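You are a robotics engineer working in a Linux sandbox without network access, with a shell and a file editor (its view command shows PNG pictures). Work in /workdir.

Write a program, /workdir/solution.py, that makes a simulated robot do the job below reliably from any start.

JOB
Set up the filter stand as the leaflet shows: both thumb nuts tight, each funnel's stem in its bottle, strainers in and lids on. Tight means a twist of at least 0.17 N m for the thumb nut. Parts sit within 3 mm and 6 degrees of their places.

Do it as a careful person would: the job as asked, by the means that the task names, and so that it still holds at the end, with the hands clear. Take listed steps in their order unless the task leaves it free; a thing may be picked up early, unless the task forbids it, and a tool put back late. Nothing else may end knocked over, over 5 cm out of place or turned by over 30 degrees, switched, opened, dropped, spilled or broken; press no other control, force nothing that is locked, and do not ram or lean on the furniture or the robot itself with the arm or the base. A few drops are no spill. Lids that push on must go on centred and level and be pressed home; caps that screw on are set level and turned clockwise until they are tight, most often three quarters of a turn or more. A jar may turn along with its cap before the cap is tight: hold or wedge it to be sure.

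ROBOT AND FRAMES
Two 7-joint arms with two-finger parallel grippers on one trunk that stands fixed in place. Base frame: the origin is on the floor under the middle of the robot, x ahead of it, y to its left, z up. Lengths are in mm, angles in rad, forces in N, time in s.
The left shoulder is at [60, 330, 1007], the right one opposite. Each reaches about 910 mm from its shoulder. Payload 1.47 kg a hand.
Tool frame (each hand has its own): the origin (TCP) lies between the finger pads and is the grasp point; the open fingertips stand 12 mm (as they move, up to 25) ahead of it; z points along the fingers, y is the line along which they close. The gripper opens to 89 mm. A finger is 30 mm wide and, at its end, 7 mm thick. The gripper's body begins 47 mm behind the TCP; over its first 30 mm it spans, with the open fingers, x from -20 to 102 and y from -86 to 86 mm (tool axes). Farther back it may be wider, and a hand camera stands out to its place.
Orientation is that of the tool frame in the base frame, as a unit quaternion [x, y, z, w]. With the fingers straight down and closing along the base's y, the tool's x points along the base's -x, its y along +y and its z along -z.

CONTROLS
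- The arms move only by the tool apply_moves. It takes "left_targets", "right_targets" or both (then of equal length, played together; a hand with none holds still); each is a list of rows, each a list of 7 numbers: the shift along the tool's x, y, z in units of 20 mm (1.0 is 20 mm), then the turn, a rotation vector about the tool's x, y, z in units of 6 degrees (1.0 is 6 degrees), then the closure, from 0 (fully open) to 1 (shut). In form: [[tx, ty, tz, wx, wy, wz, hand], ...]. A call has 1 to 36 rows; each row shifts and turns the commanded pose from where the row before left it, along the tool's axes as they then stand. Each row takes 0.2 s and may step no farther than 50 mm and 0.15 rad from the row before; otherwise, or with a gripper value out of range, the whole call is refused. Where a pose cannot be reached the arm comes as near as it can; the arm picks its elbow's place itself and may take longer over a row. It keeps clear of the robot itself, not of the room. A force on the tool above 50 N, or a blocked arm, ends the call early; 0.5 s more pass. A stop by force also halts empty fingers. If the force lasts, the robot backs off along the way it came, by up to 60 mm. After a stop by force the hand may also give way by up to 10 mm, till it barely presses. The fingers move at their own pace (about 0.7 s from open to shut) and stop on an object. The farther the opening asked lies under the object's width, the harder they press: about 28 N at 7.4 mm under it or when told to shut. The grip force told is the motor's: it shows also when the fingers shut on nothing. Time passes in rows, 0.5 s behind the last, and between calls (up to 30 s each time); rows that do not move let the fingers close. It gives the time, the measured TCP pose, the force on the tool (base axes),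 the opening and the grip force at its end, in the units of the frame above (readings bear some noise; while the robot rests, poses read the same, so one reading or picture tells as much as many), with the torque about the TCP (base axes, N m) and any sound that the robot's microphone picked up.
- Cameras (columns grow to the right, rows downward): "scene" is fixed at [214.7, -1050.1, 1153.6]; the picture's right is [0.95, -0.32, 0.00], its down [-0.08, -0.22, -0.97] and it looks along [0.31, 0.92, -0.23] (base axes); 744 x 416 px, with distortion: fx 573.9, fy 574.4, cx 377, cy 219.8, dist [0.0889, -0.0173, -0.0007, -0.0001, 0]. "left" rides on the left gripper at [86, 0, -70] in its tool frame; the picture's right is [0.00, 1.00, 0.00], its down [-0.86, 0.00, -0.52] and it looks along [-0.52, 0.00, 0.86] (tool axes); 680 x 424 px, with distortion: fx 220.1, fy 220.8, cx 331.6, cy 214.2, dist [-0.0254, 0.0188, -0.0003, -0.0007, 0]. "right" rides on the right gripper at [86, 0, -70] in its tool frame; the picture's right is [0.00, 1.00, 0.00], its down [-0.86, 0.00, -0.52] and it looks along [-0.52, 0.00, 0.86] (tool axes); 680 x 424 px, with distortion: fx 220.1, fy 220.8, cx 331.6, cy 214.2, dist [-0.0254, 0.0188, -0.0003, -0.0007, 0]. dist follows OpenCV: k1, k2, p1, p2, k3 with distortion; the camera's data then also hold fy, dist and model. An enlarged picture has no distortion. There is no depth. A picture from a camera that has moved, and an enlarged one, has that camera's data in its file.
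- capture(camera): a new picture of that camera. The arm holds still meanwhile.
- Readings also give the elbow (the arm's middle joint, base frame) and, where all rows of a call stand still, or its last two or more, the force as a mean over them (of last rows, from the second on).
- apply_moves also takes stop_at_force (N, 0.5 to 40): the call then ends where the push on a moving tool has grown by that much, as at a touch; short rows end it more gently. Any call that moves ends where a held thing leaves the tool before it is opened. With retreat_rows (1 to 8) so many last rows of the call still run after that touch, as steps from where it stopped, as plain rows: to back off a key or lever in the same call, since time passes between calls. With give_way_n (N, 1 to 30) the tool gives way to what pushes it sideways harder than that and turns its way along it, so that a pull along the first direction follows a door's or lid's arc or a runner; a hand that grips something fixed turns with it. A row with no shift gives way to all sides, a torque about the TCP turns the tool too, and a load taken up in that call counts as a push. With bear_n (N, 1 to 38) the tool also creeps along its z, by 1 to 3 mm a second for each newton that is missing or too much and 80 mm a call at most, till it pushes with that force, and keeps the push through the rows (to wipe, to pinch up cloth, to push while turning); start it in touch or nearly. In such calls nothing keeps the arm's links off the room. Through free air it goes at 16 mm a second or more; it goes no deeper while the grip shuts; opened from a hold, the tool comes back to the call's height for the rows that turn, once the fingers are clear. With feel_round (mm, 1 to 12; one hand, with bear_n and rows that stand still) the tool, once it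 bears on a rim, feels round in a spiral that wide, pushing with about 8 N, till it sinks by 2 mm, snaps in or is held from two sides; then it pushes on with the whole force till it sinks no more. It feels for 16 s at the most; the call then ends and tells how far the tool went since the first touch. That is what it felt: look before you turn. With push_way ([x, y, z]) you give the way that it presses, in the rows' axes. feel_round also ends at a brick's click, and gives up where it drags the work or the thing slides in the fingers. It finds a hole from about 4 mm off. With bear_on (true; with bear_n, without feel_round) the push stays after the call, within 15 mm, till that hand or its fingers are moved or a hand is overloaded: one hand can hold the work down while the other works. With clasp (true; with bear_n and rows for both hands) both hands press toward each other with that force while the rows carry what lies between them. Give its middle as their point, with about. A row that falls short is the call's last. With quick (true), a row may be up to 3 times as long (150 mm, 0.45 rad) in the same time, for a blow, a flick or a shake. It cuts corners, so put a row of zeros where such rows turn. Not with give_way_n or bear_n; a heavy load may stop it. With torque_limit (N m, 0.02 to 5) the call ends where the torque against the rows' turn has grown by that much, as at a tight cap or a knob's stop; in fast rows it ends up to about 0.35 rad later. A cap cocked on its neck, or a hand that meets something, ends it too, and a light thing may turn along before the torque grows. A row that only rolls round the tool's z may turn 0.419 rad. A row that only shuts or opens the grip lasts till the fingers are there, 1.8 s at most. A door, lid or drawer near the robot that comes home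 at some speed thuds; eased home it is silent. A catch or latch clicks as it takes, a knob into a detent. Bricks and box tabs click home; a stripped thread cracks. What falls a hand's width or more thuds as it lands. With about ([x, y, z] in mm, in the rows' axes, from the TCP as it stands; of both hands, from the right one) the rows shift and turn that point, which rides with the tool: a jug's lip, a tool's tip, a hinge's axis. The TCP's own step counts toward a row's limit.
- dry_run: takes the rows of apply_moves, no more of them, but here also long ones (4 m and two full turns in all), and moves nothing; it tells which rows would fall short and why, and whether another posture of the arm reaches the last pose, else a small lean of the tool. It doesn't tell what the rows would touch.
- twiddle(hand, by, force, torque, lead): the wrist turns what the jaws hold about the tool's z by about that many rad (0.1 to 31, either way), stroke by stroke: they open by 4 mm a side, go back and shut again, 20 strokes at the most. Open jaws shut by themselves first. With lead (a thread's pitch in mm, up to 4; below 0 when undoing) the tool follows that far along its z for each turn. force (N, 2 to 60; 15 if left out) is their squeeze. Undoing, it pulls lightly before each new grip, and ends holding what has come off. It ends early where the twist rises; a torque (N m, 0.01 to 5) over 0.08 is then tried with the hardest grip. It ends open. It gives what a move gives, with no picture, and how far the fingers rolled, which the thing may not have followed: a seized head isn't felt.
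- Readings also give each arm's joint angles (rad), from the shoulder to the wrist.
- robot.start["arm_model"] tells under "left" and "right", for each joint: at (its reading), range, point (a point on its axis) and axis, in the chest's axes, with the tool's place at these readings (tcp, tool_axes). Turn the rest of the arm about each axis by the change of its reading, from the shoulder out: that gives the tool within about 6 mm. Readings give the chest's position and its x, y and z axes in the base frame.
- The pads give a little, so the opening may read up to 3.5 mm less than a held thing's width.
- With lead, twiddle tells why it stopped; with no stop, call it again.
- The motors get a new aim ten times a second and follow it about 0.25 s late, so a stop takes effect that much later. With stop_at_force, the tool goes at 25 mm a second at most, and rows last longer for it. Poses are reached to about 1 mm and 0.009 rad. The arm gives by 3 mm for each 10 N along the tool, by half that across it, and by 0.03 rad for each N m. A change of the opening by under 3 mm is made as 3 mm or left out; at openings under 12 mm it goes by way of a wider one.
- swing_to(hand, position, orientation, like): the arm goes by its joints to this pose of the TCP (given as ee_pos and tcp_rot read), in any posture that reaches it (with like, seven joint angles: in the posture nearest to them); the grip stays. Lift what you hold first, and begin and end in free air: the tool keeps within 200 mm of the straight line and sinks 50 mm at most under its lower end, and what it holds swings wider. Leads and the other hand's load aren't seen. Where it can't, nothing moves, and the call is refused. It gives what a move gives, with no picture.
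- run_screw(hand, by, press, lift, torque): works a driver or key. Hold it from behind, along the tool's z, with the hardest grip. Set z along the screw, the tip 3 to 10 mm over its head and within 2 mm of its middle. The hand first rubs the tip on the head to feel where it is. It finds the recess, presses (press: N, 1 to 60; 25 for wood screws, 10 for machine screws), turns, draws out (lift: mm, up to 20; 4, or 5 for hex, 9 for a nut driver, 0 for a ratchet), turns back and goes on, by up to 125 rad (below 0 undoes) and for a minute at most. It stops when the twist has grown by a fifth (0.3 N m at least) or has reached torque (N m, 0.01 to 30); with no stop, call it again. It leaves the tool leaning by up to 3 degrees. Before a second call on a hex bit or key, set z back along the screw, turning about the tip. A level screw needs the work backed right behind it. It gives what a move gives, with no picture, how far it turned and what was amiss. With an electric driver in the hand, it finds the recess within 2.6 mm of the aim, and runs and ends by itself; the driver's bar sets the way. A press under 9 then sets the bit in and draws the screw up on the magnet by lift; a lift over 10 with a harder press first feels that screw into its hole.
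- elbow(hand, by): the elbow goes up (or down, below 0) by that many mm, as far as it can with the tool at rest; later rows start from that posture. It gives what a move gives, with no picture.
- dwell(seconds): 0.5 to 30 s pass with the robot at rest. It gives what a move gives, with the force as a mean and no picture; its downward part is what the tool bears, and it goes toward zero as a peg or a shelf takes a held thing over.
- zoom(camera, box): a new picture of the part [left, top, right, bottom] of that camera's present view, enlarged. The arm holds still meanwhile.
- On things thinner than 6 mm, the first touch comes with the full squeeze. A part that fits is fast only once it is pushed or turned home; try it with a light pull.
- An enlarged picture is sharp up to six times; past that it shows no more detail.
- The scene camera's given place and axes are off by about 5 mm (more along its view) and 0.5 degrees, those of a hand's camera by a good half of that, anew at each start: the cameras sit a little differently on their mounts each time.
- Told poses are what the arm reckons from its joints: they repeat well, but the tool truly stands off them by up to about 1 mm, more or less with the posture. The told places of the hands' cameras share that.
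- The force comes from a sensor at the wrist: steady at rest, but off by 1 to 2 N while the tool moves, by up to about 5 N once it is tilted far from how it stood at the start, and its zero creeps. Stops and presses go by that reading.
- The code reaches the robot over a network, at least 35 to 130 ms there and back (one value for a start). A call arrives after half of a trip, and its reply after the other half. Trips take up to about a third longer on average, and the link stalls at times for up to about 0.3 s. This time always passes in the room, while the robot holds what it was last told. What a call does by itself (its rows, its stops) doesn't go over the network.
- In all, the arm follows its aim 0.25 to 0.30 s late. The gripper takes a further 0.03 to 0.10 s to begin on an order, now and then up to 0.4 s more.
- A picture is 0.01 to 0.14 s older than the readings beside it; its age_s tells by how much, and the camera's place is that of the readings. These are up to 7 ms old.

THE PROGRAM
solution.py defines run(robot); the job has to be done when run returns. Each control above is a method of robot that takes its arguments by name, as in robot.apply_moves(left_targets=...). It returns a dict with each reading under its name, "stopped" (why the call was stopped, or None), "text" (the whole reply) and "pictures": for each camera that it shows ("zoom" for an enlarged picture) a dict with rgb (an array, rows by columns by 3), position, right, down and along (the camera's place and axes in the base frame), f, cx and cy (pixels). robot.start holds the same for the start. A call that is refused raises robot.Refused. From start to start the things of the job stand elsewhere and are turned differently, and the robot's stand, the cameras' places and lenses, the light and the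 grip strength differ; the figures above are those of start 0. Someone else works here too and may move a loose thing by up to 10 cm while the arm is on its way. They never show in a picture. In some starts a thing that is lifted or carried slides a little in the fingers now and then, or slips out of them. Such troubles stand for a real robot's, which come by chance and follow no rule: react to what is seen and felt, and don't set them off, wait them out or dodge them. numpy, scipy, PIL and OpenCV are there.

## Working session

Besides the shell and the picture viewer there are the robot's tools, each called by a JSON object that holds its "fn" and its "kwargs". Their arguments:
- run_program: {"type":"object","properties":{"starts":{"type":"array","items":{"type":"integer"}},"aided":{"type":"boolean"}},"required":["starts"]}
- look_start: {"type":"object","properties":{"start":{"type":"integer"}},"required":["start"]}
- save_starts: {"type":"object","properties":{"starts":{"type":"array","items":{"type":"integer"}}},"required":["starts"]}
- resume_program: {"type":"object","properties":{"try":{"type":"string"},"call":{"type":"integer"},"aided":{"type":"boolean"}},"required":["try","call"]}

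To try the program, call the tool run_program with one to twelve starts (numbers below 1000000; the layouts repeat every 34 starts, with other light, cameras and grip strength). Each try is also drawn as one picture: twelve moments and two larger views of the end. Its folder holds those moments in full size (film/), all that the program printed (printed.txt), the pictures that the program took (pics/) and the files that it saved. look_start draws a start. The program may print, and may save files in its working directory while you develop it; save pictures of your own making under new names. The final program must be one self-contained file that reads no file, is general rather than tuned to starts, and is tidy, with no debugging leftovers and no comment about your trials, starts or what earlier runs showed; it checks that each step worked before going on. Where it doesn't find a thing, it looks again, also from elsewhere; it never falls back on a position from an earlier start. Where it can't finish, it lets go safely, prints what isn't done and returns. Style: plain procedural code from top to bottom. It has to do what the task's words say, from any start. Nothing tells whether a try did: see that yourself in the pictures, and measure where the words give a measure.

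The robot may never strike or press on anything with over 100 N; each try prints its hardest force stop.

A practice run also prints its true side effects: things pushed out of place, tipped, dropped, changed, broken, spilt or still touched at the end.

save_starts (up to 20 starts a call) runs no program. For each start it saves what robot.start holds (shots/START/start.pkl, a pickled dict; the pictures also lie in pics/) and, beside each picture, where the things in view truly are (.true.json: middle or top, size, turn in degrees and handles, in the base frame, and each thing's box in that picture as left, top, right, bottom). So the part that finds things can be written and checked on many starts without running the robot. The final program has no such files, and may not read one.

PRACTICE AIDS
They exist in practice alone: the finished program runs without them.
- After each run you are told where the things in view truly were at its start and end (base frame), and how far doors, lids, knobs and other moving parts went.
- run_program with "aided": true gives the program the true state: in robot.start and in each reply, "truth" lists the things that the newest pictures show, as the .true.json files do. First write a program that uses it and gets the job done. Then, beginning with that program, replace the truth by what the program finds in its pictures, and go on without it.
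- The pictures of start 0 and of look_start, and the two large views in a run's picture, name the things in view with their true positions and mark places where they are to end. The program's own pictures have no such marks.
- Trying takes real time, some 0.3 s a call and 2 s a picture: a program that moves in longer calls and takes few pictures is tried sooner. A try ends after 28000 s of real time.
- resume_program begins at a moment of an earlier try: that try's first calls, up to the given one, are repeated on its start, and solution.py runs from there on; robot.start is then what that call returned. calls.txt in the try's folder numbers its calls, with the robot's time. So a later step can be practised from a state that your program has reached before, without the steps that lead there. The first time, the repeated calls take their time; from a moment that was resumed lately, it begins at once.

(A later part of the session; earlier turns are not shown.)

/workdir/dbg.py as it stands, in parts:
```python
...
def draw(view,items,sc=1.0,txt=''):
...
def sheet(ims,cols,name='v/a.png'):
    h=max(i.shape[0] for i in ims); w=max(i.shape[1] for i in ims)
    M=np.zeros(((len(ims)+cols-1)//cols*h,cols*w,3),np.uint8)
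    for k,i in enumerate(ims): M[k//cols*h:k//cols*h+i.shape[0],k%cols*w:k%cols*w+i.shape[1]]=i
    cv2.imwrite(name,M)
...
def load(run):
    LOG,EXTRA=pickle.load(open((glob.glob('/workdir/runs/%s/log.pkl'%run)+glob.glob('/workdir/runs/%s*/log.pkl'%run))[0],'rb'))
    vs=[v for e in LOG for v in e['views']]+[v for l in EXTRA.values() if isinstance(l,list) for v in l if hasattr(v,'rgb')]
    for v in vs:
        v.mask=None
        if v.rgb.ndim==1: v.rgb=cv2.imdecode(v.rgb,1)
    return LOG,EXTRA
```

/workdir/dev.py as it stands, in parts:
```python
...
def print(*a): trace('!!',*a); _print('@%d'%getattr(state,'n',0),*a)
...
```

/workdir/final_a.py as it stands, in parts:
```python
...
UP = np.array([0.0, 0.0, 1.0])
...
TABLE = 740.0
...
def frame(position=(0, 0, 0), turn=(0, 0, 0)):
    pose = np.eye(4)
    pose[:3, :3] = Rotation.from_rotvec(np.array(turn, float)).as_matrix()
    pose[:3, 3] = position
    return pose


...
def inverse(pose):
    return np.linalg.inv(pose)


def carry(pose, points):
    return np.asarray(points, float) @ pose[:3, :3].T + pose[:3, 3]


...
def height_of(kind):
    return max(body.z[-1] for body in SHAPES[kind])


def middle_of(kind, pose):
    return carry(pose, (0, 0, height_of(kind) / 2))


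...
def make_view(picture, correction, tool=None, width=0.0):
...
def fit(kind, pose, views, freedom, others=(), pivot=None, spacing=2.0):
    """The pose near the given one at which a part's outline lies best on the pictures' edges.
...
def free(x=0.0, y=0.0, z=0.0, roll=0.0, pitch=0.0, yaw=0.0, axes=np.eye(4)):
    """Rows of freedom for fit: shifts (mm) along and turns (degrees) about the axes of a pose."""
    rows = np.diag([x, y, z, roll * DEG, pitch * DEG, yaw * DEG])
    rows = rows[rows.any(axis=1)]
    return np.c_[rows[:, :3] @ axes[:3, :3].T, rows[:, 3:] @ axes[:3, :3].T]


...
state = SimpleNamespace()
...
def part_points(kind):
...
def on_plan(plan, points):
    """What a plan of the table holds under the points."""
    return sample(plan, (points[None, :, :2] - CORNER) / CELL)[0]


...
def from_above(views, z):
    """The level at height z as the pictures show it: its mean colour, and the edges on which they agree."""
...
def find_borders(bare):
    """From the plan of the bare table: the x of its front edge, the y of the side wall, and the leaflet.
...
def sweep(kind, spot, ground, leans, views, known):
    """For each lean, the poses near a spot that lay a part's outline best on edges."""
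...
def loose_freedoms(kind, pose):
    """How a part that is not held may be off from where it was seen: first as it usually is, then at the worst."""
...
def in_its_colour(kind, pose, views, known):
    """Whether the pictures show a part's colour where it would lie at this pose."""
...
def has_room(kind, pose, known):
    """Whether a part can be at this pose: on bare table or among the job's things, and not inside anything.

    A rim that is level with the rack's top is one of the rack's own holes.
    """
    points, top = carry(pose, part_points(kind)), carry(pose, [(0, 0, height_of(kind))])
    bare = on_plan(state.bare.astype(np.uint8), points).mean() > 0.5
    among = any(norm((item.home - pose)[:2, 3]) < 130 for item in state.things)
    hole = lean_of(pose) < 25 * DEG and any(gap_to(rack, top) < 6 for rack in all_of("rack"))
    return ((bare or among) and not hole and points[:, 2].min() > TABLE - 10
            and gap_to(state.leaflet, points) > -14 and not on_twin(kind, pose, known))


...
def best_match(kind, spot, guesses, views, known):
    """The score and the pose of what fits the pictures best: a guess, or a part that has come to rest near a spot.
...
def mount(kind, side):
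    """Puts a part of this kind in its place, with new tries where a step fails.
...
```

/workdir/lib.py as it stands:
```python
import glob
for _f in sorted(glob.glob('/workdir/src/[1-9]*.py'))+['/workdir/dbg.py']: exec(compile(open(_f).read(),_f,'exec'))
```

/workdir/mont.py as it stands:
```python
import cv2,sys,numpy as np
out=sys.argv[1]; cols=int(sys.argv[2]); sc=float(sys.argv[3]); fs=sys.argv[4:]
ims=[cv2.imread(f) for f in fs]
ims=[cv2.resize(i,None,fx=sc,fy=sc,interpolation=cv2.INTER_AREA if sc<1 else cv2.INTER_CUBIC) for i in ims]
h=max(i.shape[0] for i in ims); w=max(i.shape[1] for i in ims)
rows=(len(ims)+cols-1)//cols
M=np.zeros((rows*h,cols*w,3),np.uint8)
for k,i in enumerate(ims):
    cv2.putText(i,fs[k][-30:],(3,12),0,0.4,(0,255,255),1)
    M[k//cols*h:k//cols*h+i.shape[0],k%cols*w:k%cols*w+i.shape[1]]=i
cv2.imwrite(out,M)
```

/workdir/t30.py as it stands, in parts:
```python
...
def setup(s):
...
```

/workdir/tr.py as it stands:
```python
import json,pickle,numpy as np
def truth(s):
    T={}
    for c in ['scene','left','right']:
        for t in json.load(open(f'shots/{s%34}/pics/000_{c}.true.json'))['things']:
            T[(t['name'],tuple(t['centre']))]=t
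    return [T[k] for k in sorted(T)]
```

```bash
cd /workdir && cat > t76.py <<'EOF'
exec(open('t30.py').read().split("if __name__")[0])
import json
from PIL import Image
def pic(run,n):
    f='runs/%s/pics/%03d_zoom'%(run,n); d=json.load(open(f+'.json')); d['rgb']=np.array(Image.open(f+'.png').convert('RGB')); return d
run='070_start241'; setup(241%34); hand='right'
def view(n,w=88.8):
    v=make_view(pic(run,n),state.correction[hand],width=w); v.hand=hand; v.tool=v.told@inverse(state.mount[hand]); return v
state.correction[hand]=np.eye(4); vs=[view(n) for n in (30,31)]; tool,cam=vs[0].tool,vs[0].told
for v in vs: v.tool=None
seen,sc,_=fit("fingers", tool, vs, free(4, 4, 9, 0, 0.5, 0.5, cam), pivot=carry(tool, (0, 0, 10)),spacing=0.7)
state.correction[hand]=inverse(cam)@tool@inverse(seen)@cam; print('cal',sc,'front',state.front)
ims=[]
for pair in ((126,129),(161,163)):
    views=[view(n) for n in pair]
    v=views[0]; ray=v.pose[:3,:3]@np.array([(0.46*v.rgb.shape[1]-v.cx)/v.fx,(0.54*v.rgb.shape[0]-v.cy)/v.fy,1]); spot=(v.pose[:3,3]+ray*(TABLE+24-v.pose[2,3])/ray[2])[:2]
    print('spot',spot)
    known=[t for t in state.things if t.kind!='bottle']
    for pose in sweep('bottle',spot,TABLE,(0,90),views,known):
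        for fl in (0,1):
            p=pose@frame(height_of('bottle')*UP,(np.pi,0,0)) if fl else pose
            p,s,w=fit('bottle',p,views,loose_freedoms('bottle',p)[0],known,middle_of('bottle',p))
            print(fl,middle_of('bottle',p).round(1),p[:3,2].round(2),'%.2f %.2f'%(s,w),has_room('bottle',p,known),in_its_colour('bottle',p,views,known), on_plan(state.bare.astype(np.uint8), carry(p,part_points('bottle'))).mean().round(2))
            if abs(p[2,2])<0.5 and pair[0]==126: ims.append(draw(views[0],[('bottle',p,[])],1,'%.2f'%w))
    r=best_match('bottle',spot,[],views,known); print('best',r[0],r[1] is not None and (middle_of('bottle',r[1]).round(1),r[1][:3,2].round(2)))
sheet(ims,3)
EOF
python3 t76.py; grep -n "def sheet" -A8 lib.py
```

```text
cal 0.844117694832135 front 352.5
spot [ 361.55729227 -345.11101307]
0 [ 378.7 -351.1  786. ] [0. 0. 1.] 0.09 0.08 True True 1.0
1 [ 371.4 -359.1  786. ] [ 0. -0. -1.] 0.11 0.11 True True 0.82
0 [ 354.5 -341.   764. ] [-0.67  0.74  0.  ] 0.32 0.31 True True 0.53
1 [ 358.9 -339.   764. ] [ 0.77 -0.63 -0.  ] 0.14 0.12 True True 0.57
0 [ 373.3 -361.6  764. ] [ 0.68 -0.73  0.  ] 0.25 0.28 True True 0.78
1 [ 373.  -361.3  764. ] [-0.69  0.72 -0.  ] 0.16 0.14 True True 0.73
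0 [ 354.5 -341.   764. ] [-0.67  0.74  0.  ] 0.32 0.31 True True 0.53
1 [ 352.2 -339.   764. ] [ 0.69 -0.73 -0.  ] 0.14 0.12 False True 0.48
best 0.3070958764059555 (array([ 354.5, -341. ,  764. ]), array([-0.67,  0.74,  0.  ]))
spot [ 351.3424833  -339.20307264]
0 [ 294.7 -287.1  786. ] [0. 0. 1.] 0.09 0.08 False False 0.0
1 [ 296.9 -287.5  786. ] [ 0. -0. -1.] 0.10 0.08 False False 0.0
0 [ 354.5 -342.4  764. ] [-0.68  0.73  0.  ] 0.37 0.34 True True 0.53
1 [ 358.8 -340.7  764. ] [ 0.78 -0.63 -0.  ] 0.13 0.11 True True 0.57
0 [ 373.4 -363.   764. ] [ 0.69 -0.72  0.  ] 0.23 0.25 True True 0.78
1 [ 373.3 -362.9  764. ] [-0.69  0.72 -0.  ] 0.15 0.12 True True 0.75
0 [ 354.5 -342.4  764. ] [-0.68  0.74  0.  ] 0.37 0.34 True True 0.53
1 [ 352.5 -340.1  764. ] [ 0.64 -0.77 -0.  ] 0.12 0.10 True True 0.51
best 0.34029402450129653 (array([ 354.5, -342.4,  764. ]), array([-0.68,  0.74,  0.  ]))
```

```bash
cd /workdir && cat > t77.py <<'EOF'
src=open('t76.py').read()
exec(src.split("state.correction[hand]=np.eye(4)")[0])
ns=sorted(int(f[-12:-9]) for f in glob.glob('runs/%s/pics/*_zoom.png'%run))[:20]
views=[]
for hand,nn in (('left',ns[:10]),('right',ns[10:])):
    state.correction[hand]=np.eye(4); vs=[view(n) for n in nn[:2]]; tool,cam=vs[0].tool,vs[0].told
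    for v in vs: v.tool=None
    seen,sc,_=fit("fingers", tool, vs, free(4, 4, 9, 0, 0.5, 0.5, cam), pivot=carry(tool, (0, 0, 10)),spacing=0.7)
    state.correction[hand]=inverse(cam)@tool@inverse(seen)@cam; print('cal',sc)
    views+=[view(n) for n in nn[2:]]
colour, edges = from_above(views, TABLE)
areas, _ = ndimage.label((abs(edges) < 0.3) & (colour != 0).any(axis=2) & (colour.min(axis=2) > -0.6))
state.bare = areas == np.bincount(areas[areas > 0]).argmax()
state.front, state.wall, state.leaflet = find_borders(state.bare); print('front',state.front)
known=[t for t in state.things if t.kind!='bottle']
for pair,spot in (((126,129),(361.5,-345.1)),((161,163),(351.3,-339.2))):
    views=[view(n) for n in pair]; spot=np.array(spot)
    for pose in sweep('bottle',spot,TABLE,(90,),views,known):
        p,s,w=fit('bottle',pose,views,loose_freedoms('bottle',pose)[0],known,middle_of('bottle',pose))
        print(middle_of('bottle',p).round(1),p[:3,2].round(2),'%.2f %.2f'%(s,w),has_room('bottle',p,known), on_plan(state.bare.astype(np.uint8), carry(p,part_points('bottle'))).mean().round(2))
    r=best_match('bottle',spot,[],views,known); print('best',r[0],r[1] is not None and (middle_of('bottle',r[1]).round(1),r[1][:3,2].round(2)))
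EOF
python3 t77.py
```

```text
cal 0.8320448390635935
cal 0.844117694832135
front 355.5
[ 354.5 -341.   764. ] [-0.67  0.74  0.  ] 0.33 0.31 False 0.46
[ 373.3 -361.6  764. ] [ 0.68 -0.73  0.  ] 0.25 0.28 True 0.78
[ 354.5 -341.   764. ] [-0.67  0.74  0.  ] 0.32 0.31 False 0.46
best 0.2770824726751638 (array([ 373.3, -361.6,  764. ]), array([ 0.68, -0.73,  0.  ]))
[ 354.5 -342.4  764. ] [-0.68  0.74  0.  ] 0.37 0.34 False 0.48
[ 373.4 -363.   764. ] [ 0.69 -0.72  0.  ] 0.23 0.25 True 0.78
[ 354.5 -342.4  764. ] [-0.68  0.74  0.  ] 0.37 0.34 False 0.48
best 0.24775076061275936 (array([ 373.4, -363. ,  764. ]), array([ 0.69, -0.72,  0.  ]))
```

```bash
cd /workdir && cp -r src src_v7 && python3 - <<'EOF'
p='src/70_survey.py'; s=open(p).read()
a='''    A rim that is level with the rack's top is one of the rack's own holes.
    """
    points, top = carry(pose, part_points(kind)), carry(pose, [(0, 0, height_of(kind))])
    bare = on_plan(state.bare.astype(np.uint8), points).mean() > 0.5
'''
b='''    It may stand out over the front edge. A rim that is level with the rack's top is one of the rack's own holes.
    """
    points, top = carry(pose, part_points(kind)), carry(pose, [(0, 0, height_of(kind))])
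    bare = on_plan(state.bare.astype(np.uint8), points).mean() > max(0.3, 0.5 * np.mean(points[:, 0] > state.front))
'''
assert s.count(a)==1; open(p,'w').write(s.replace(a,b))
EOF
./build.sh && python3 lint.py; cat lib.py | head -5; python3 t77.py; diff solution.py final_a.py; cp solution.py final_b.py; md5sum solution.py
```

```text
1993 solution.py
import glob
for _f in sorted(glob.glob('/workdir/src/[1-9]*.py'))+['/workdir/dbg.py']: exec(compile(open(_f).read(),_f,'exec'))
cal 0.8320448390635935
cal 0.844117694832135
front 355.5
[ 354.5 -341.   764. ] [-0.67  0.74  0.  ] 0.33 0.31 True 0.46
[ 373.3 -361.6  764. ] [ 0.68 -0.73  0.  ] 0.25 0.28 True 0.78
[ 354.5 -341.   764. ] [-0.67  0.74  0.  ] 0.32 0.31 True 0.46
best 0.3088123833662843 (array([ 354.5, -341. ,  764. ]), array([-0.67,  0.74,  0.  ]))
[ 354.5 -342.4  764. ] [-0.68  0.74  0.  ] 0.37 0.34 True 0.48
[ 373.4 -363.   764. ] [ 0.69 -0.72  0.  ] 0.23 0.25 True 0.78
[ 354.5 -342.4  764. ] [-0.68  0.74  0.  ] 0.37 0.34 True 0.48
best 0.33968760901382705 (array([ 354.5, -342.4,  764. ]), array([-0.68,  0.74,  0.  ]))
1428c1428
<     It may stand out over the front edge. A rim that is level with the rack's top is one of the rack's own holes.
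---
>     A rim that is level with the rack's top is one of the rack's own holes.
1431c1431
<     bare = on_plan(state.bare.astype(np.uint8), points).mean() > max(0.3, 0.5 * np.mean(points[:, 0] > state.front))
---
>     bare = on_plan(state.bare.astype(np.uint8), points).mean() > 0.5
b3f6e3d8d88c1f4740c73762d9b54bb7  solution.py
```

{"fn": "run_program", "kwargs": {"starts": [241,247,248,249,250,251]}}

```text
start 241: the program ran to its end; ended at 1092 s after 661 calls; force stops 0; side effects: none; picture: runs/071_start241/film.png
truly, at the start (base frame, mm): filter stand base middle [636.0, 29.0, 752.0], turned 67.0 degrees; funnel bridge middle [435.0, 124.0, 756.0], turned 89.0 degrees; square post middle [537.0, -173.0, 831.0], turned -89.0 degrees; catch bottle middle [464.0, -104.0, 786.0], turned -79.0 degrees; plastic funnel middle [632.0, 337.0, 791.0], turned -89.0 degrees; cone strainer middle [598.0, 471.0, 765.0], turned 65.0 degrees; strainer lid middle [453.0, 340.0, 754.0], turned 9.0 degrees; square post middle [537.0, -233.0, 831.0], turned -89.0 degrees; catch bottle middle [570.0, -313.0, 786.0], turned 113.0 degrees; plastic funnel middle [633.0, 258.0, 791.0], turned -89.0 degrees; cone strainer middle [554.0, 256.0, 803.0], turned -89.0 degrees; strainer lid middle [742.0, 315.0, 754.0], turned -69.0 degrees; thumb nut middle [490.0, -173.0, 772.0], turned -89.0 degrees; thumb nut middle [490.0, -233.0, 772.0], turned -89.0 degrees; funnel rack middle [593.0, 297.0, 779.0], turned -89.0 degrees; bridge rest middle [453.0, 56.0, 745.0], turned -90.0 degrees
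truly, at the end (base frame, mm): filter stand base middle [637.0, 29.0, 752.0], turned 67.0 degrees; funnel bridge middle [637.0, 30.0, 899.0], turned 67.0 degrees; square post middle [671.0, 110.0, 831.0], turned 66.0 degrees; catch bottle middle [651.0, 61.0, 804.0], turned -14.0 degrees; plastic funnel middle [622.0, -4.0, 878.0], turned -172.0 degrees; cone strainer middle [622.0, -4.0, 904.0], turned -50.0 degrees; strainer lid middle [623.0, -4.0, 938.0], turned -37.0 degrees; square post middle [602.0, -52.0, 831.0], turned -25.0 degrees; catch bottle middle [622.0, -4.0, 804.0], turned 178.0 degrees; plastic funnel middle [652.0, 62.0, 878.0], turned -160.0 degrees; cone strainer middle [652.0, 62.0, 904.0], turned -71.0 degrees; strainer lid middle [652.0, 62.0, 938.0], turned -93.0 degrees; thumb nut middle [671.0, 110.0, 911.0], turned -29.0 degrees; thumb nut middle [602.0, -51.0, 911.0], turned -27.0 degrees; tube connector middle [420.0, -413.0, 746.0], turned 180.0 degrees; tube connector middle [457.0, -391.0, 746.0], turned 180.0 degrees
With a bottle: the bottle is not where it was seen.
The filter stand is set up.

start 247: the program ran to its end; ended at 1016 s after 621 calls; force stops 0; side effects: none; picture: runs/071_start247/film.png
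truly, at the start (base frame, mm): filter stand base middle [597.0, -3.0, 752.0], turned 111.0 degrees; funnel bridge middle [436.0, 42.0, 755.0], turned -101.0 degrees; square post middle [668.0, -254.0, 831.0], turned -105.0 degrees; catch bottle middle [533.0, -273.0, 786.0], turned -171.0 degrees; plastic funnel middle [772.0, 138.0, 781.0], turned -170.0 degrees; cone strainer middle [437.0, 417.0, 765.0], turned 10.0 degrees; strainer lid middle [487.0, 258.0, 754.0], turned -89.0 degrees; square post middle [653.0, -312.0, 831.0], turned -105.0 degrees; catch bottle middle [448.0, -199.0, 786.0], turned -41.0 degrees; plastic funnel middle [741.0, 419.0, 781.0], turned -171.0 degrees; cone strainer middle [516.0, 399.0, 765.0], turned 172.0 degrees; strainer lid middle [379.0, 265.0, 754.0], turned -13.0 degrees; thumb nut middle [623.0, -241.0, 772.0], turned -105.0 degrees; thumb nut middle [607.0, -299.0, 772.0], turned -105.0 degrees; funnel rack middle [610.0, 250.0, 779.0], turned -90.0 degrees; bridge rest middle [449.0, -5.0, 745.0], turned -86.0 degrees
truly, at the end (base frame, mm): filter stand base middle [597.0, -3.0, 752.0], turned 111.0 degrees; funnel bridge middle [597.0, -3.0, 899.0], turned -69.0 degrees; square post middle [628.0, -85.0, 831.0], turned -159.0 degrees; catch bottle middle [585.0, 32.0, 804.0], turned -87.0 degrees; plastic funnel middle [610.0, -36.0, 878.0], turned -178.0 degrees; cone strainer middle [584.0, 30.0, 904.0], turned -12.0 degrees; strainer lid middle [611.0, -36.0, 938.0], turned -127.0 degrees; square post middle [565.0, 80.0, 831.0], turned 19.0 degrees; catch bottle middle [611.0, -35.0, 804.0], turned -24.0 degrees; plastic funnel middle [584.0, 30.0, 878.0], turned 75.0 degrees; cone strainer middle [610.0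, -37.0, 904.0], turned 179.0 degrees; strainer lid middle [585.0, 31.0, 938.0], turned 22.0 degrees; thumb nut middle [628.0, -85.0, 911.0], turned -66.0 degrees; thumb nut middle [565.0, 80.0, 911.0], turned -53.0 degrees; tube connector middle [420.0, -463.0, 746.0], turned 180.0 degrees; tube connector middle [457.0, -441.0, 746.0], turned 180.0 degrees
The filter stand is set up.

start 248: the program ran to its end; ended at 1274 s after 816 calls; force stops 0; side effects: none; picture: runs/071_start248/film.png
truly, at the start (base frame, mm): filter stand base middle [617.0, 200.0, 752.0], turned 176.0 degrees; funnel bridge middle [422.0, 21.0, 755.0], turned -83.0 degrees; square post middle [665.0, -75.0, 831.0], turned -52.0 degrees; catch bottle middle [703.0, 73.0, 786.0], turned -146.0 degrees; plastic funnel middle [783.0, 375.0, 781.0], turned 132.0 degrees; cone strainer middle [572.0, 534.0, 765.0], turned 134.0 degrees; strainer lid middle [457.0, 367.0, 754.0], turned 73.0 degrees; square post middle [702.0, -122.0, 831.0], turned -52.0 degrees; catch bottle middle [499.0, -169.0, 786.0], turned 8.0 degrees; plastic funnel middle [556.0, 64.0, 781.0], turned -27.0 degrees; cone strainer middle [567.0, 324.0, 803.0], turned -87.0 degrees; strainer lid middle [425.0, 278.0, 754.0], turned -98.0 degrees; thumb nut middle [628.0, -104.0, 772.0], turned -52.0 degrees; thumb nut middle [665.0, -151.0, 772.0], turned -52.0 degrees; funnel rack middle [605.0, 366.0, 779.0], turned -87.0 degrees; bridge rest middle [450.0, 100.0, 745.0], turned -90.0 degrees
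truly, at the end (base frame, mm): filter stand base middle [617.0, 200.0, 752.0], turned 175.0 degrees; funnel bridge middle [617.0, 200.0, 899.0], turned -5.0 degrees; square post middle [705.0, 193.0, 831.0], turned -5.0 degrees; catch bottle middle [653.0, 197.0, 804.0], turned -94.0 degrees; plastic funnel middle [581.0, 203.0, 878.0], turned 123.0 degrees; cone strainer middle [581.0, 204.0, 904.0], turned 170.0 degrees; strainer lid middle [582.0, 203.0, 938.0], turned -16.0 degrees; square post middle [529.0, 207.0, 831.0], turned -7.0 degrees; catch bottle middle [581.0, 203.0, 804.0], turned 53.0 degrees; plastic funnel middle [652.0, 197.0, 878.0], turned 40.0 degrees; cone strainer middle [653.0, 197.0, 904.0], turned -107.0 degrees; strainer lid middle [653.0, 196.0, 938.0], turned -41.0 degrees; thumb nut middle [705.0, 193.0, 911.0], turned 18.0 degrees; thumb nut middle [529.0, 207.0, 911.0], turned 18.0 degrees; tube connector middle [420.0, -363.0, 746.0], turned 180.0 degrees; amber feed bottle middle [625.0, -435.0, 795.0], turned -90.0 degrees
The filter stand is set up.

start 249: the program ran to its end; ended at 1154 s after 709 calls; force stops 0; side effects: none; picture: runs/071_start249/film.png
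truly, at the start (base frame, mm): filter stand base middle [574.0, -29.0, 752.0], turned -76.0 degrees; funnel bridge middle [434.0, -4.0, 756.0], turned -80.0 degrees; square post middle [683.0, -205.0, 831.0], turned -102.0 degrees; catch bottle middle [552.0, -230.0, 786.0], turned 1.0 degrees; plastic funnel middle [647.0, 284.0, 791.0], turned -88.0 degrees; cone strainer middle [542.0, 426.0, 765.0], turned 1.0 degrees; strainer lid middle [478.0, 331.0, 754.0], turned -169.0 degrees; square post middle [670.0, -264.0, 831.0], turned -102.0 degrees; catch bottle middle [434.0, -212.0, 786.0], turned 64.0 degrees; plastic funnel middle [715.0, 102.0, 781.0], turned -7.0 degrees; cone strainer middle [705.0, -29.0, 765.0], turned 169.0 degrees; strainer lid middle [415.0, 248.0, 754.0], turned 107.0 degrees; thumb nut middle [637.0, -196.0, 772.0], turned -102.0 degrees; thumb nut middle [624.0, -254.0, 772.0], turned -102.0 degrees; bridge rest middle [434.0, -4.0, 745.0], turned -80.0 degrees; funnel rack middle [608.0, 243.0, 779.0], turned -88.0 degrees
truly, at the end (base frame, mm): filter stand base middle [574.0, -29.0, 752.0], turned -76.0 degrees; funnel bridge middle [573.0, -28.0, 899.0], turned -76.0 degrees; square post middle [595.0, -114.0, 831.0], turned -166.0 degrees; catch bottle middle [583.0, -63.0, 804.0], turned -5.0 degrees; plastic funnel middle [564.0, 6.0, 878.0], turned -158.0 degrees; cone strainer middle [564.0, 6.0, 904.0], turned -66.0 degrees; strainer lid middle [565.0, 6.0, 938.0], turned 144.0 degrees; square post middle [552.0, 56.0, 831.0], turned 12.0 degrees; catch bottle middle [565.0, 6.0, 804.0], turned 158.0 degrees; plastic funnel middle [582.0, -63.0, 878.0], turned -19.0 degrees; cone strainer middle [582.0, -63.0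, 904.0], turned -159.0 degrees; strainer lid middle [583.0, -63.0, 938.0], turned 46.0 degrees; thumb nut middle [595.0, -114.0, 911.0], turned -68.0 degrees; thumb nut middle [552.0, 56.0, 911.0], turned -56.0 degrees; tube connector middle [420.0, -463.0, 746.0], turned 180.0 degrees; tube connector middle [457.0, -441.0, 746.0], turned 180.0 degrees
The filter stand is set up.

start 250: the program ran to its end; ended at 1555 s after 1004 calls; force stops 0; side effects: none; picture: runs/071_start250/film.png
truly, at the start (base frame, mm): filter stand base middle [714.0, -12.0, 752.0], turned -107.0 degrees; funnel bridge middle [508.0, -176.0, 746.0], turned -150.0 degrees; square post middle [736.0, -219.0, 831.0], turned -93.0 degrees; catch bottle middle [555.0, -406.0, 786.0], turned 131.0 degrees; plastic funnel middle [655.0, 386.0, 781.0], turned 35.0 degrees; cone strainer middle [611.0, 239.0, 803.0], turned -90.0 degrees; strainer lid middle [520.0, 269.0, 754.0], turned 166.0 degrees; square post middle [733.0, -279.0, 831.0], turned -93.0 degrees; catch bottle middle [683.0, -364.0, 786.0], turned 89.0 degrees; plastic funnel middle [691.0, 160.0, 791.0], turned -90.0 degrees; cone strainer middle [531.0, 374.0, 765.0], turned -179.0 degrees; strainer lid middle [468.0, 107.0, 754.0], turned -25.0 degrees; thumb nut middle [690.0, -217.0, 772.0], turned -93.0 degrees; thumb nut middle [686.0, -277.0, 772.0], turned -93.0 degrees; tube connector middle [470.0, -513.0, 746.0], turned 180.0 degrees; funnel rack middle [651.0, 199.0, 779.0], turned -90.0 degrees
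truly, at the end (base frame, mm): filter stand base middle [714.0, -13.0, 752.0], turned -107.0 degrees; funnel bridge middle [714.0, -12.0, 899.0], turned -108.0 degrees; square post middle [740.0, 71.0, 831.0], turned -18.0 degrees; catch bottle middle [704.0, -46.0, 804.0], turned -176.0 degrees; plastic funnel middle [703.0, -47.0, 878.0], turned -77.0 degrees; cone strainer middle [726.0, 21.0, 904.0], turned -81.0 degrees; strainer lid middle [703.0, -47.0, 938.0], turned 173.0 degrees; square post middle [687.0, -97.0, 831.0], turned -20.0 degrees; catch bottle middle [725.0, 22.0, 804.0], turned 102.0 degrees; plastic funnel middle [725.0, 21.0, 878.0], turned -42.0 degrees; cone strainer middle [703.0, -47.0, 904.0], turned 73.0 degrees; strainer lid middle [726.0, 21.0, 938.0], turned -47.0 degrees; thumb nut middle [740.0, 71.0, 911.0], turned 5.0 degrees; thumb nut middle [687.0, -97.0, 911.0], turned -37.0 degrees; tube connector middle [470.0, -513.0, 746.0], turned 180.0 degrees; tube connector middle [507.0, -491.0, 746.0], turned 180.0 degrees
With a bridge: the place for the bridge is not seen.
With a bridge: the place for the bridge is not seen.
With a bridge: the place for the bridge is not seen.
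The filter stand is set up.

start 251: the program ran to its end; ended at 1107 s after 665 calls; force stops 0; side effects: none; picture: runs/071_start251/film.png
truly, at the start (base frame, mm): filter stand base middle [698.0, -39.0, 752.0], turned -102.0 degrees; funnel bridge middle [470.0, 4.0, 756.0], turned 98.0 degrees; square post middle [701.0, -208.0, 831.0], turned -91.0 degrees; catch bottle middle [460.0, -162.0, 786.0], turned -52.0 degrees; plastic funnel middle [747.0, 394.0, 781.0], turned -45.0 degrees; cone strainer middle [778.0, 217.0, 765.0], turned 90.0 degrees; strainer lid middle [464.0, 346.0, 754.0], turned -148.0 degrees; square post middle [699.0, -268.0, 831.0], turned -91.0 degrees; catch bottle middle [519.0, -334.0, 786.0], turned 180.0 degrees; plastic funnel middle [576.0, -46.0, 781.0], turned -126.0 degrees; cone strainer middle [618.0, 192.0, 803.0], turned -91.0 degrees; strainer lid middle [479.0, 185.0, 754.0], turned 72.0 degrees; thumb nut middle [654.0, -207.0, 772.0], turned -91.0 degrees; thumb nut middle [652.0, -267.0, 772.0], turned -91.0 degrees; bridge rest middle [500.0, 0.0, 745.0], turned -90.0 degrees; funnel rack middle [659.0, 232.0, 779.0], turned -91.0 degrees
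truly, at the end (base frame, mm): filter stand base middle [698.0, -39.0, 752.0], turned -102.0 degrees; funnel bridge middle [698.0, -39.0, 899.0], turned -102.0 degrees; square post middle [716.0, 47.0, 831.0], turned -102.0 degrees; catch bottle middle [706.0, -4.0, 804.0], turned 0.0 degrees; plastic funnel middle [691.0, -74.0, 878.0], turned -126.0 degrees; cone strainer middle [691.0, -74.0, 904.0], turned 48.0 degrees; strainer lid middle [692.0, -74.0, 938.0], turned 146.0 degrees; square post middle [680.0, -125.0, 831.0], turned -14.0 degrees; catch bottle middle [691.0, -74.0, 804.0], turned -102.0 degrees; plastic funnel middle [705.0, -3.0, 878.0], turned -83.0 degrees; cone strainer middle [705.0, -3.0, 904.0], turned -102.0 degrees; strainer lid middle [705.0, -3.0, 938.0], turned 52.0 degrees; thumb nut middle [716.0, 47.0, 911.0], turned -90.0 degrees; thumb nut middle [680.0, -125.0, 911.0], turned -43.0 degrees; tube connector middle [470.0, -463.0, 746.0], turned 180.0 degrees; tube connector middle [507.0, -441.0, 746.0], turned 180.0 degrees
The filter stand is set up.
```

```bash
cd /workdir && ls runs/071_start250/pics | grep png | sed -n 20,110p | tr '\n' ' '; echo; grep -n "" runs/071_start250/calls.txt | sed -n '150,330p' | awk '{printf "%s %s %s; ", $1,$2,$4}'
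```

```text
042_zoom.png 043_zoom.png 046_zoom.png 047_zoom.png 050_zoom.png 053_zoom.png 060_zoom.png 061_zoom.png 072_zoom.png 075_zoom.png 078_zoom.png 084_zoom.png 085_zoom.png 095_zoom.png 1003_zoom.png 1004_zoom.png 100_zoom.png 1010_zoom.png 1014_zoom.png 1022_zoom.png 1023_zoom.png 1024_zoom.png 1035_zoom.png 1036_zoom.png 1045_zoom.png 1048_zoom.png 104_zoom.png 1054_zoom.png 1055_zoom.png 1056_zoom.png 1064_zoom.png 1065_zoom.png 111_zoom.png 112_zoom.png 120_zoom.png 121_zoom.png 134_zoom.png 138_zoom.png 142_zoom.png 148_zoom.png 149_zoom.png 154_zoom.png 155_zoom.png 170_zoom.png 172_zoom.png 176_zoom.png 180_zoom.png 181_zoom.png 192_zoom.png 194_zoom.png 196_zoom.png 198_zoom.png 201_zoom.png 204_zoom.png 208_zoom.png 209_zoom.png 219_zoom.png 222_zoom.png 224_zoom.png 226_zoom.png 228_zoom.png 232_zoom.png 236_zoom.png 237_zoom.png 249_zoom.png 251_zoom.png 254_zoom.png 256_zoom.png 258_zoom.png 261_zoom.png 268_zoom.png 269_zoom.png 278_zoom.png 285_zoom.png 288_zoom.png 299_zoom.png 300_zoom.png 301_zoom.png 624_zoom.png 628_zoom.png 631_zoom.png 636_zoom.png 637_zoom.png 638_zoom.png 887_zoom.png 889_zoom.png 892_zoom.png 899_zoom.png 900_zoom.png 911_zoom.png 912_zoom.png 
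150:150 226.4 apply_moves; 151:151 227.7 apply_moves; 152:152 231.2 apply_moves; 153:153 231.3 zoom; 154:154 232.2 zoom; 155:155 235.7 apply_moves; 156:156 239.8 apply_moves; 157:157 240.9 apply_moves; 158:158 242.4 apply_moves; 159:159 243.6 apply_moves; 160:160 244.9 apply_moves; 161:161 246.8 apply_moves; 162:162 249.9 apply_moves; 163:163 250.0 zoom; 164:164 251.9 apply_moves; 165:165 252.0 zoom; 166:166 256.8 apply_moves; 167:167 256.9 zoom; 168:168 258.8 apply_moves; 169:169 258.9 zoom; 170:170 266.0 apply_moves; 171:171 266.1 zoom; 172:172 267.6 apply_moves; 173:173 269.3 apply_moves; 174:174 269.4 zoom; 175:175 271.7 apply_moves; 176:176 272.9 apply_moves; 177:177 276.4 apply_moves; 178:178 276.6 zoom; 179:179 277.4 zoom; 180:180 280.9 apply_moves; 181:181 285.0 apply_moves; 182:182 286.1 apply_moves; 183:183 287.6 apply_moves; 184:184 288.8 apply_moves; 185:185 290.1 apply_moves; 186:186 291.9 apply_moves; 187:187 295.0 apply_moves; 188:188 295.2 zoom; 189:189 297.1 apply_moves; 190:190 297.2 zoom; 191:191 302.0 apply_moves; 192:192 302.1 zoom; 193:193 304.0 apply_moves; 194:194 304.1 zoom; 195:195 311.2 apply_moves; 196:196 311.4 zoom; 197:197 312.8 apply_moves; 198:198 314.5 apply_moves; 199:199 314.6 zoom; 200:200 316.9 apply_moves; 201:201 318.1 apply_moves; 202:202 321.8 apply_moves; 203:203 321.9 zoom; 204:204 323.0 zoom; 205:205 326.4 apply_moves; 206:206 330.6 apply_moves; 207:207 331.7 apply_moves; 208:208 332.7 apply_moves; 209:209 333.8 apply_moves; 210:210 335.3 apply_moves; 211:211 336.5 apply_moves; 212:212 337.8 apply_moves; 213:213 339.7 apply_moves; 214:214 342.8 apply_moves; 215:215 342.9 zoom; 216:216 344.8 apply_moves; 217:217 345.0 zoom; 218:218 349.9 apply_moves; 219:219 350.0 zoom; 220:220 351.9 apply_moves; 221:221 352.0 zoom; 222:222 358.9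 apply_moves; 223:223 359.1 zoom; 224:224 360.5 apply_moves; 225:225 362.2 apply_moves; 226:226 362.3 zoom; 227:227 363.7 apply_moves; 228:228 364.8 apply_moves; 229:229 366.6 apply_moves; 230:230 367.9 apply_moves; 231:231 372.2 apply_moves; 232:232 372.3 zoom; 233:233 373.0 zoom; 234:234 374.6 apply_moves; 235:235 375.7 apply_moves; 236:236 379.8 apply_moves; 237:237 381.6 apply_moves; 238:238 382.6 apply_moves; 239:239 384.1 apply_moves; 240:240 385.4 apply_moves; 241:241 386.4 apply_moves; 242:242 386.5 zoom; 243:243 389.3 apply_moves; 244:244 391.8 swing_to; 245:245 393.6 swing_to; 246:246 395.4 swing_to; 247:247 397.4 apply_moves; 248:248 397.5 zoom; 249:249 398.7 apply_moves; 250:250 400.4 apply_moves; 251:251 400.5 zoom; 252:252 401.6 apply_moves; 253:253 402.9 apply_moves; 254:254 404.7 apply_moves; 255:255 406.0 apply_moves; 256:256 408.9 apply_moves; 257:257 410.9 swing_to; 258:258 412.9 swing_to; 259:259 414.8 swing_to; 260:260 416.3 apply_moves; 261:261 416.4 zoom; 262:262 416.7 zoom; 263:263 417.0 zoom; 264:264 418.5 apply_moves; 265:265 419.7 apply_moves; 266:266 421.4 dwell; 267:267 423.2 apply_moves; 268:268 424.3 apply_moves; 269:269 425.3 apply_moves; 270:270 428.8 apply_moves; 271:271 430.1 apply_moves; 272:272 433.3 apply_moves; 273:273 434.8 apply_moves; 274:274 438.8 apply_moves; 275:275 440.9 apply_moves; 276:276 444.2 apply_moves; 277:277 445.4 apply_moves; 278:278 448.7 apply_moves; 279:279 449.9 apply_moves; 280:280 451.0 apply_moves; 281:281 452.4 apply_moves; 282:282 453.6 apply_moves; 283:283 454.9 apply_moves; 284:284 456.2 apply_moves; 285:285 457.4 apply_moves; 286:286 458.7 apply_moves; 287:287 460.2 apply_moves; 288:288 461.4 apply_moves; 289:289 462.5 apply_moves; 290:290 463.6 apply_moves; 291:291 464.6 apply_moves; 292:292 465.7 apply_moves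; 293:293 466.8 apply_moves; 294:294 467.8 apply_moves; 295:295 468.9 apply_moves; 296:296 470.0 apply_moves; 297:297 471.1 apply_moves; 298:298 472.3 apply_moves; 299:299 473.4 apply_moves; 300:300 474.4 apply_moves; 301:301 475.5 apply_moves; 302:302 476.6 apply_moves; 303:303 477.6 apply_moves; 304:304 478.7 apply_moves; 305:305 479.7 apply_moves; 306:306 480.8 apply_moves; 307:307 481.9 apply_moves; 308:308 482.9 apply_moves; 309:309 484.0 apply_moves; 310:310 485.1 apply_moves; 311:311 486.1 apply_moves; 312:312 487.2 apply_moves; 313:313 488.2 apply_moves; 314:314 489.3 apply_moves; 315:315 490.4 apply_moves; 316:316 491.4 apply_moves; 317:317 492.5 apply_moves; 318:318 493.6 apply_moves; 319:319 494.8 apply_moves; 320:320 496.6 apply_moves; 321:321 497.7 apply_moves; 322:322 499.6 apply_moves; 323:323 500.6 apply_moves; 324:324 501.7 apply_moves; 325:325 502.8 apply_moves; 326:326 504.6 apply_moves; 327:327 506.6 apply_moves; 328:328 507.7 apply_moves; 329:329 509.0 apply_moves; 330:330 510.3 apply_moves; 
```

View /workdir/runs/071_start250/film.png

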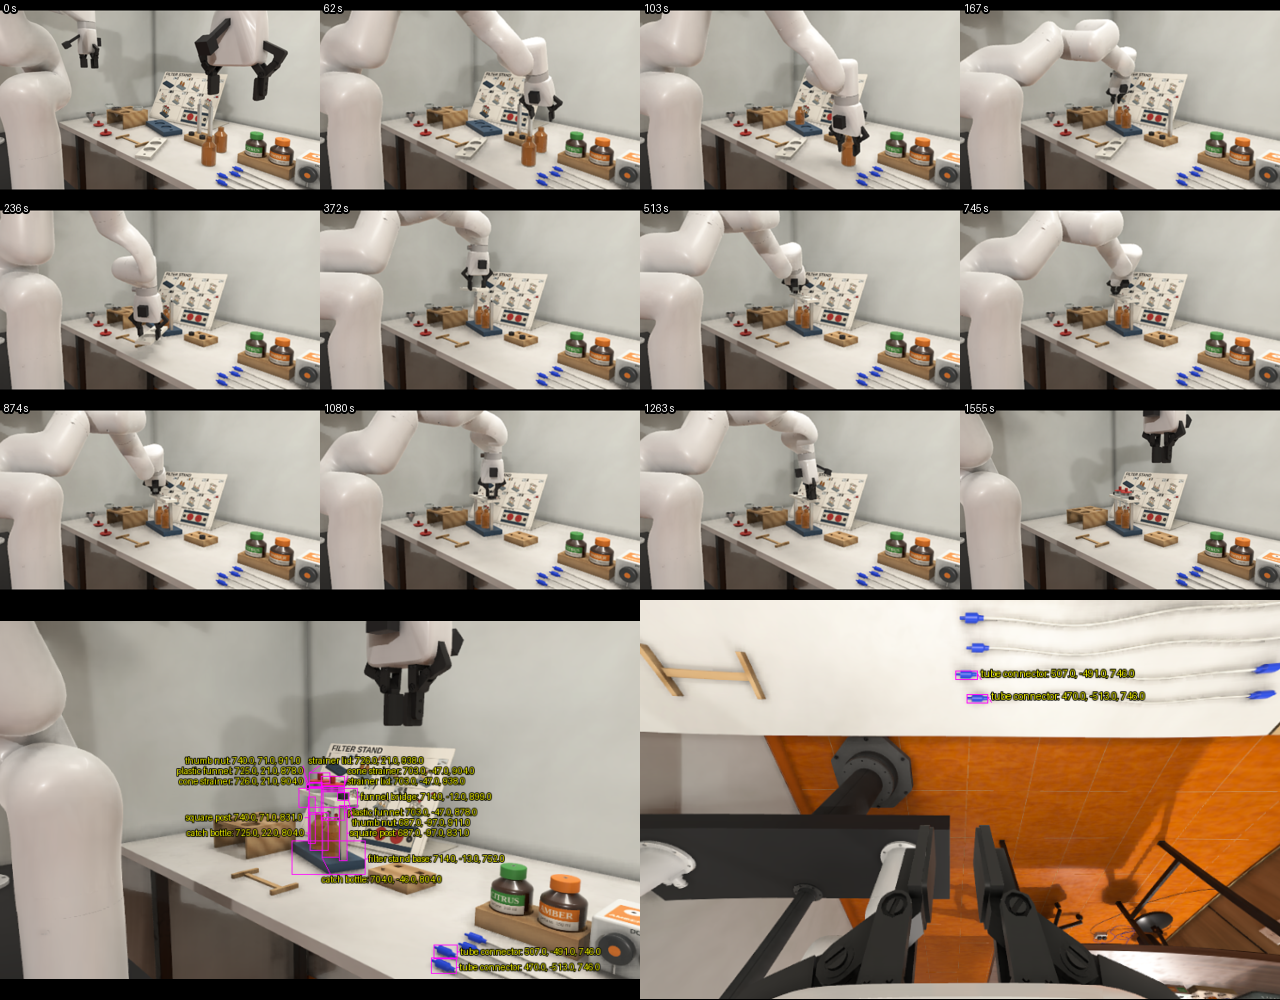

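```bash
cd /workdir && P=runs/071_start250/pics; python3 mont.py v/a.png 4 0.55 $P/154_zoom.png $P/155_zoom.png $P/180_zoom.png $P/181_zoom.png $P/208_zoom.png $P/209_zoom.png $P/236_zoom.png $P/237_zoom.png
```

```text
(no output)
```

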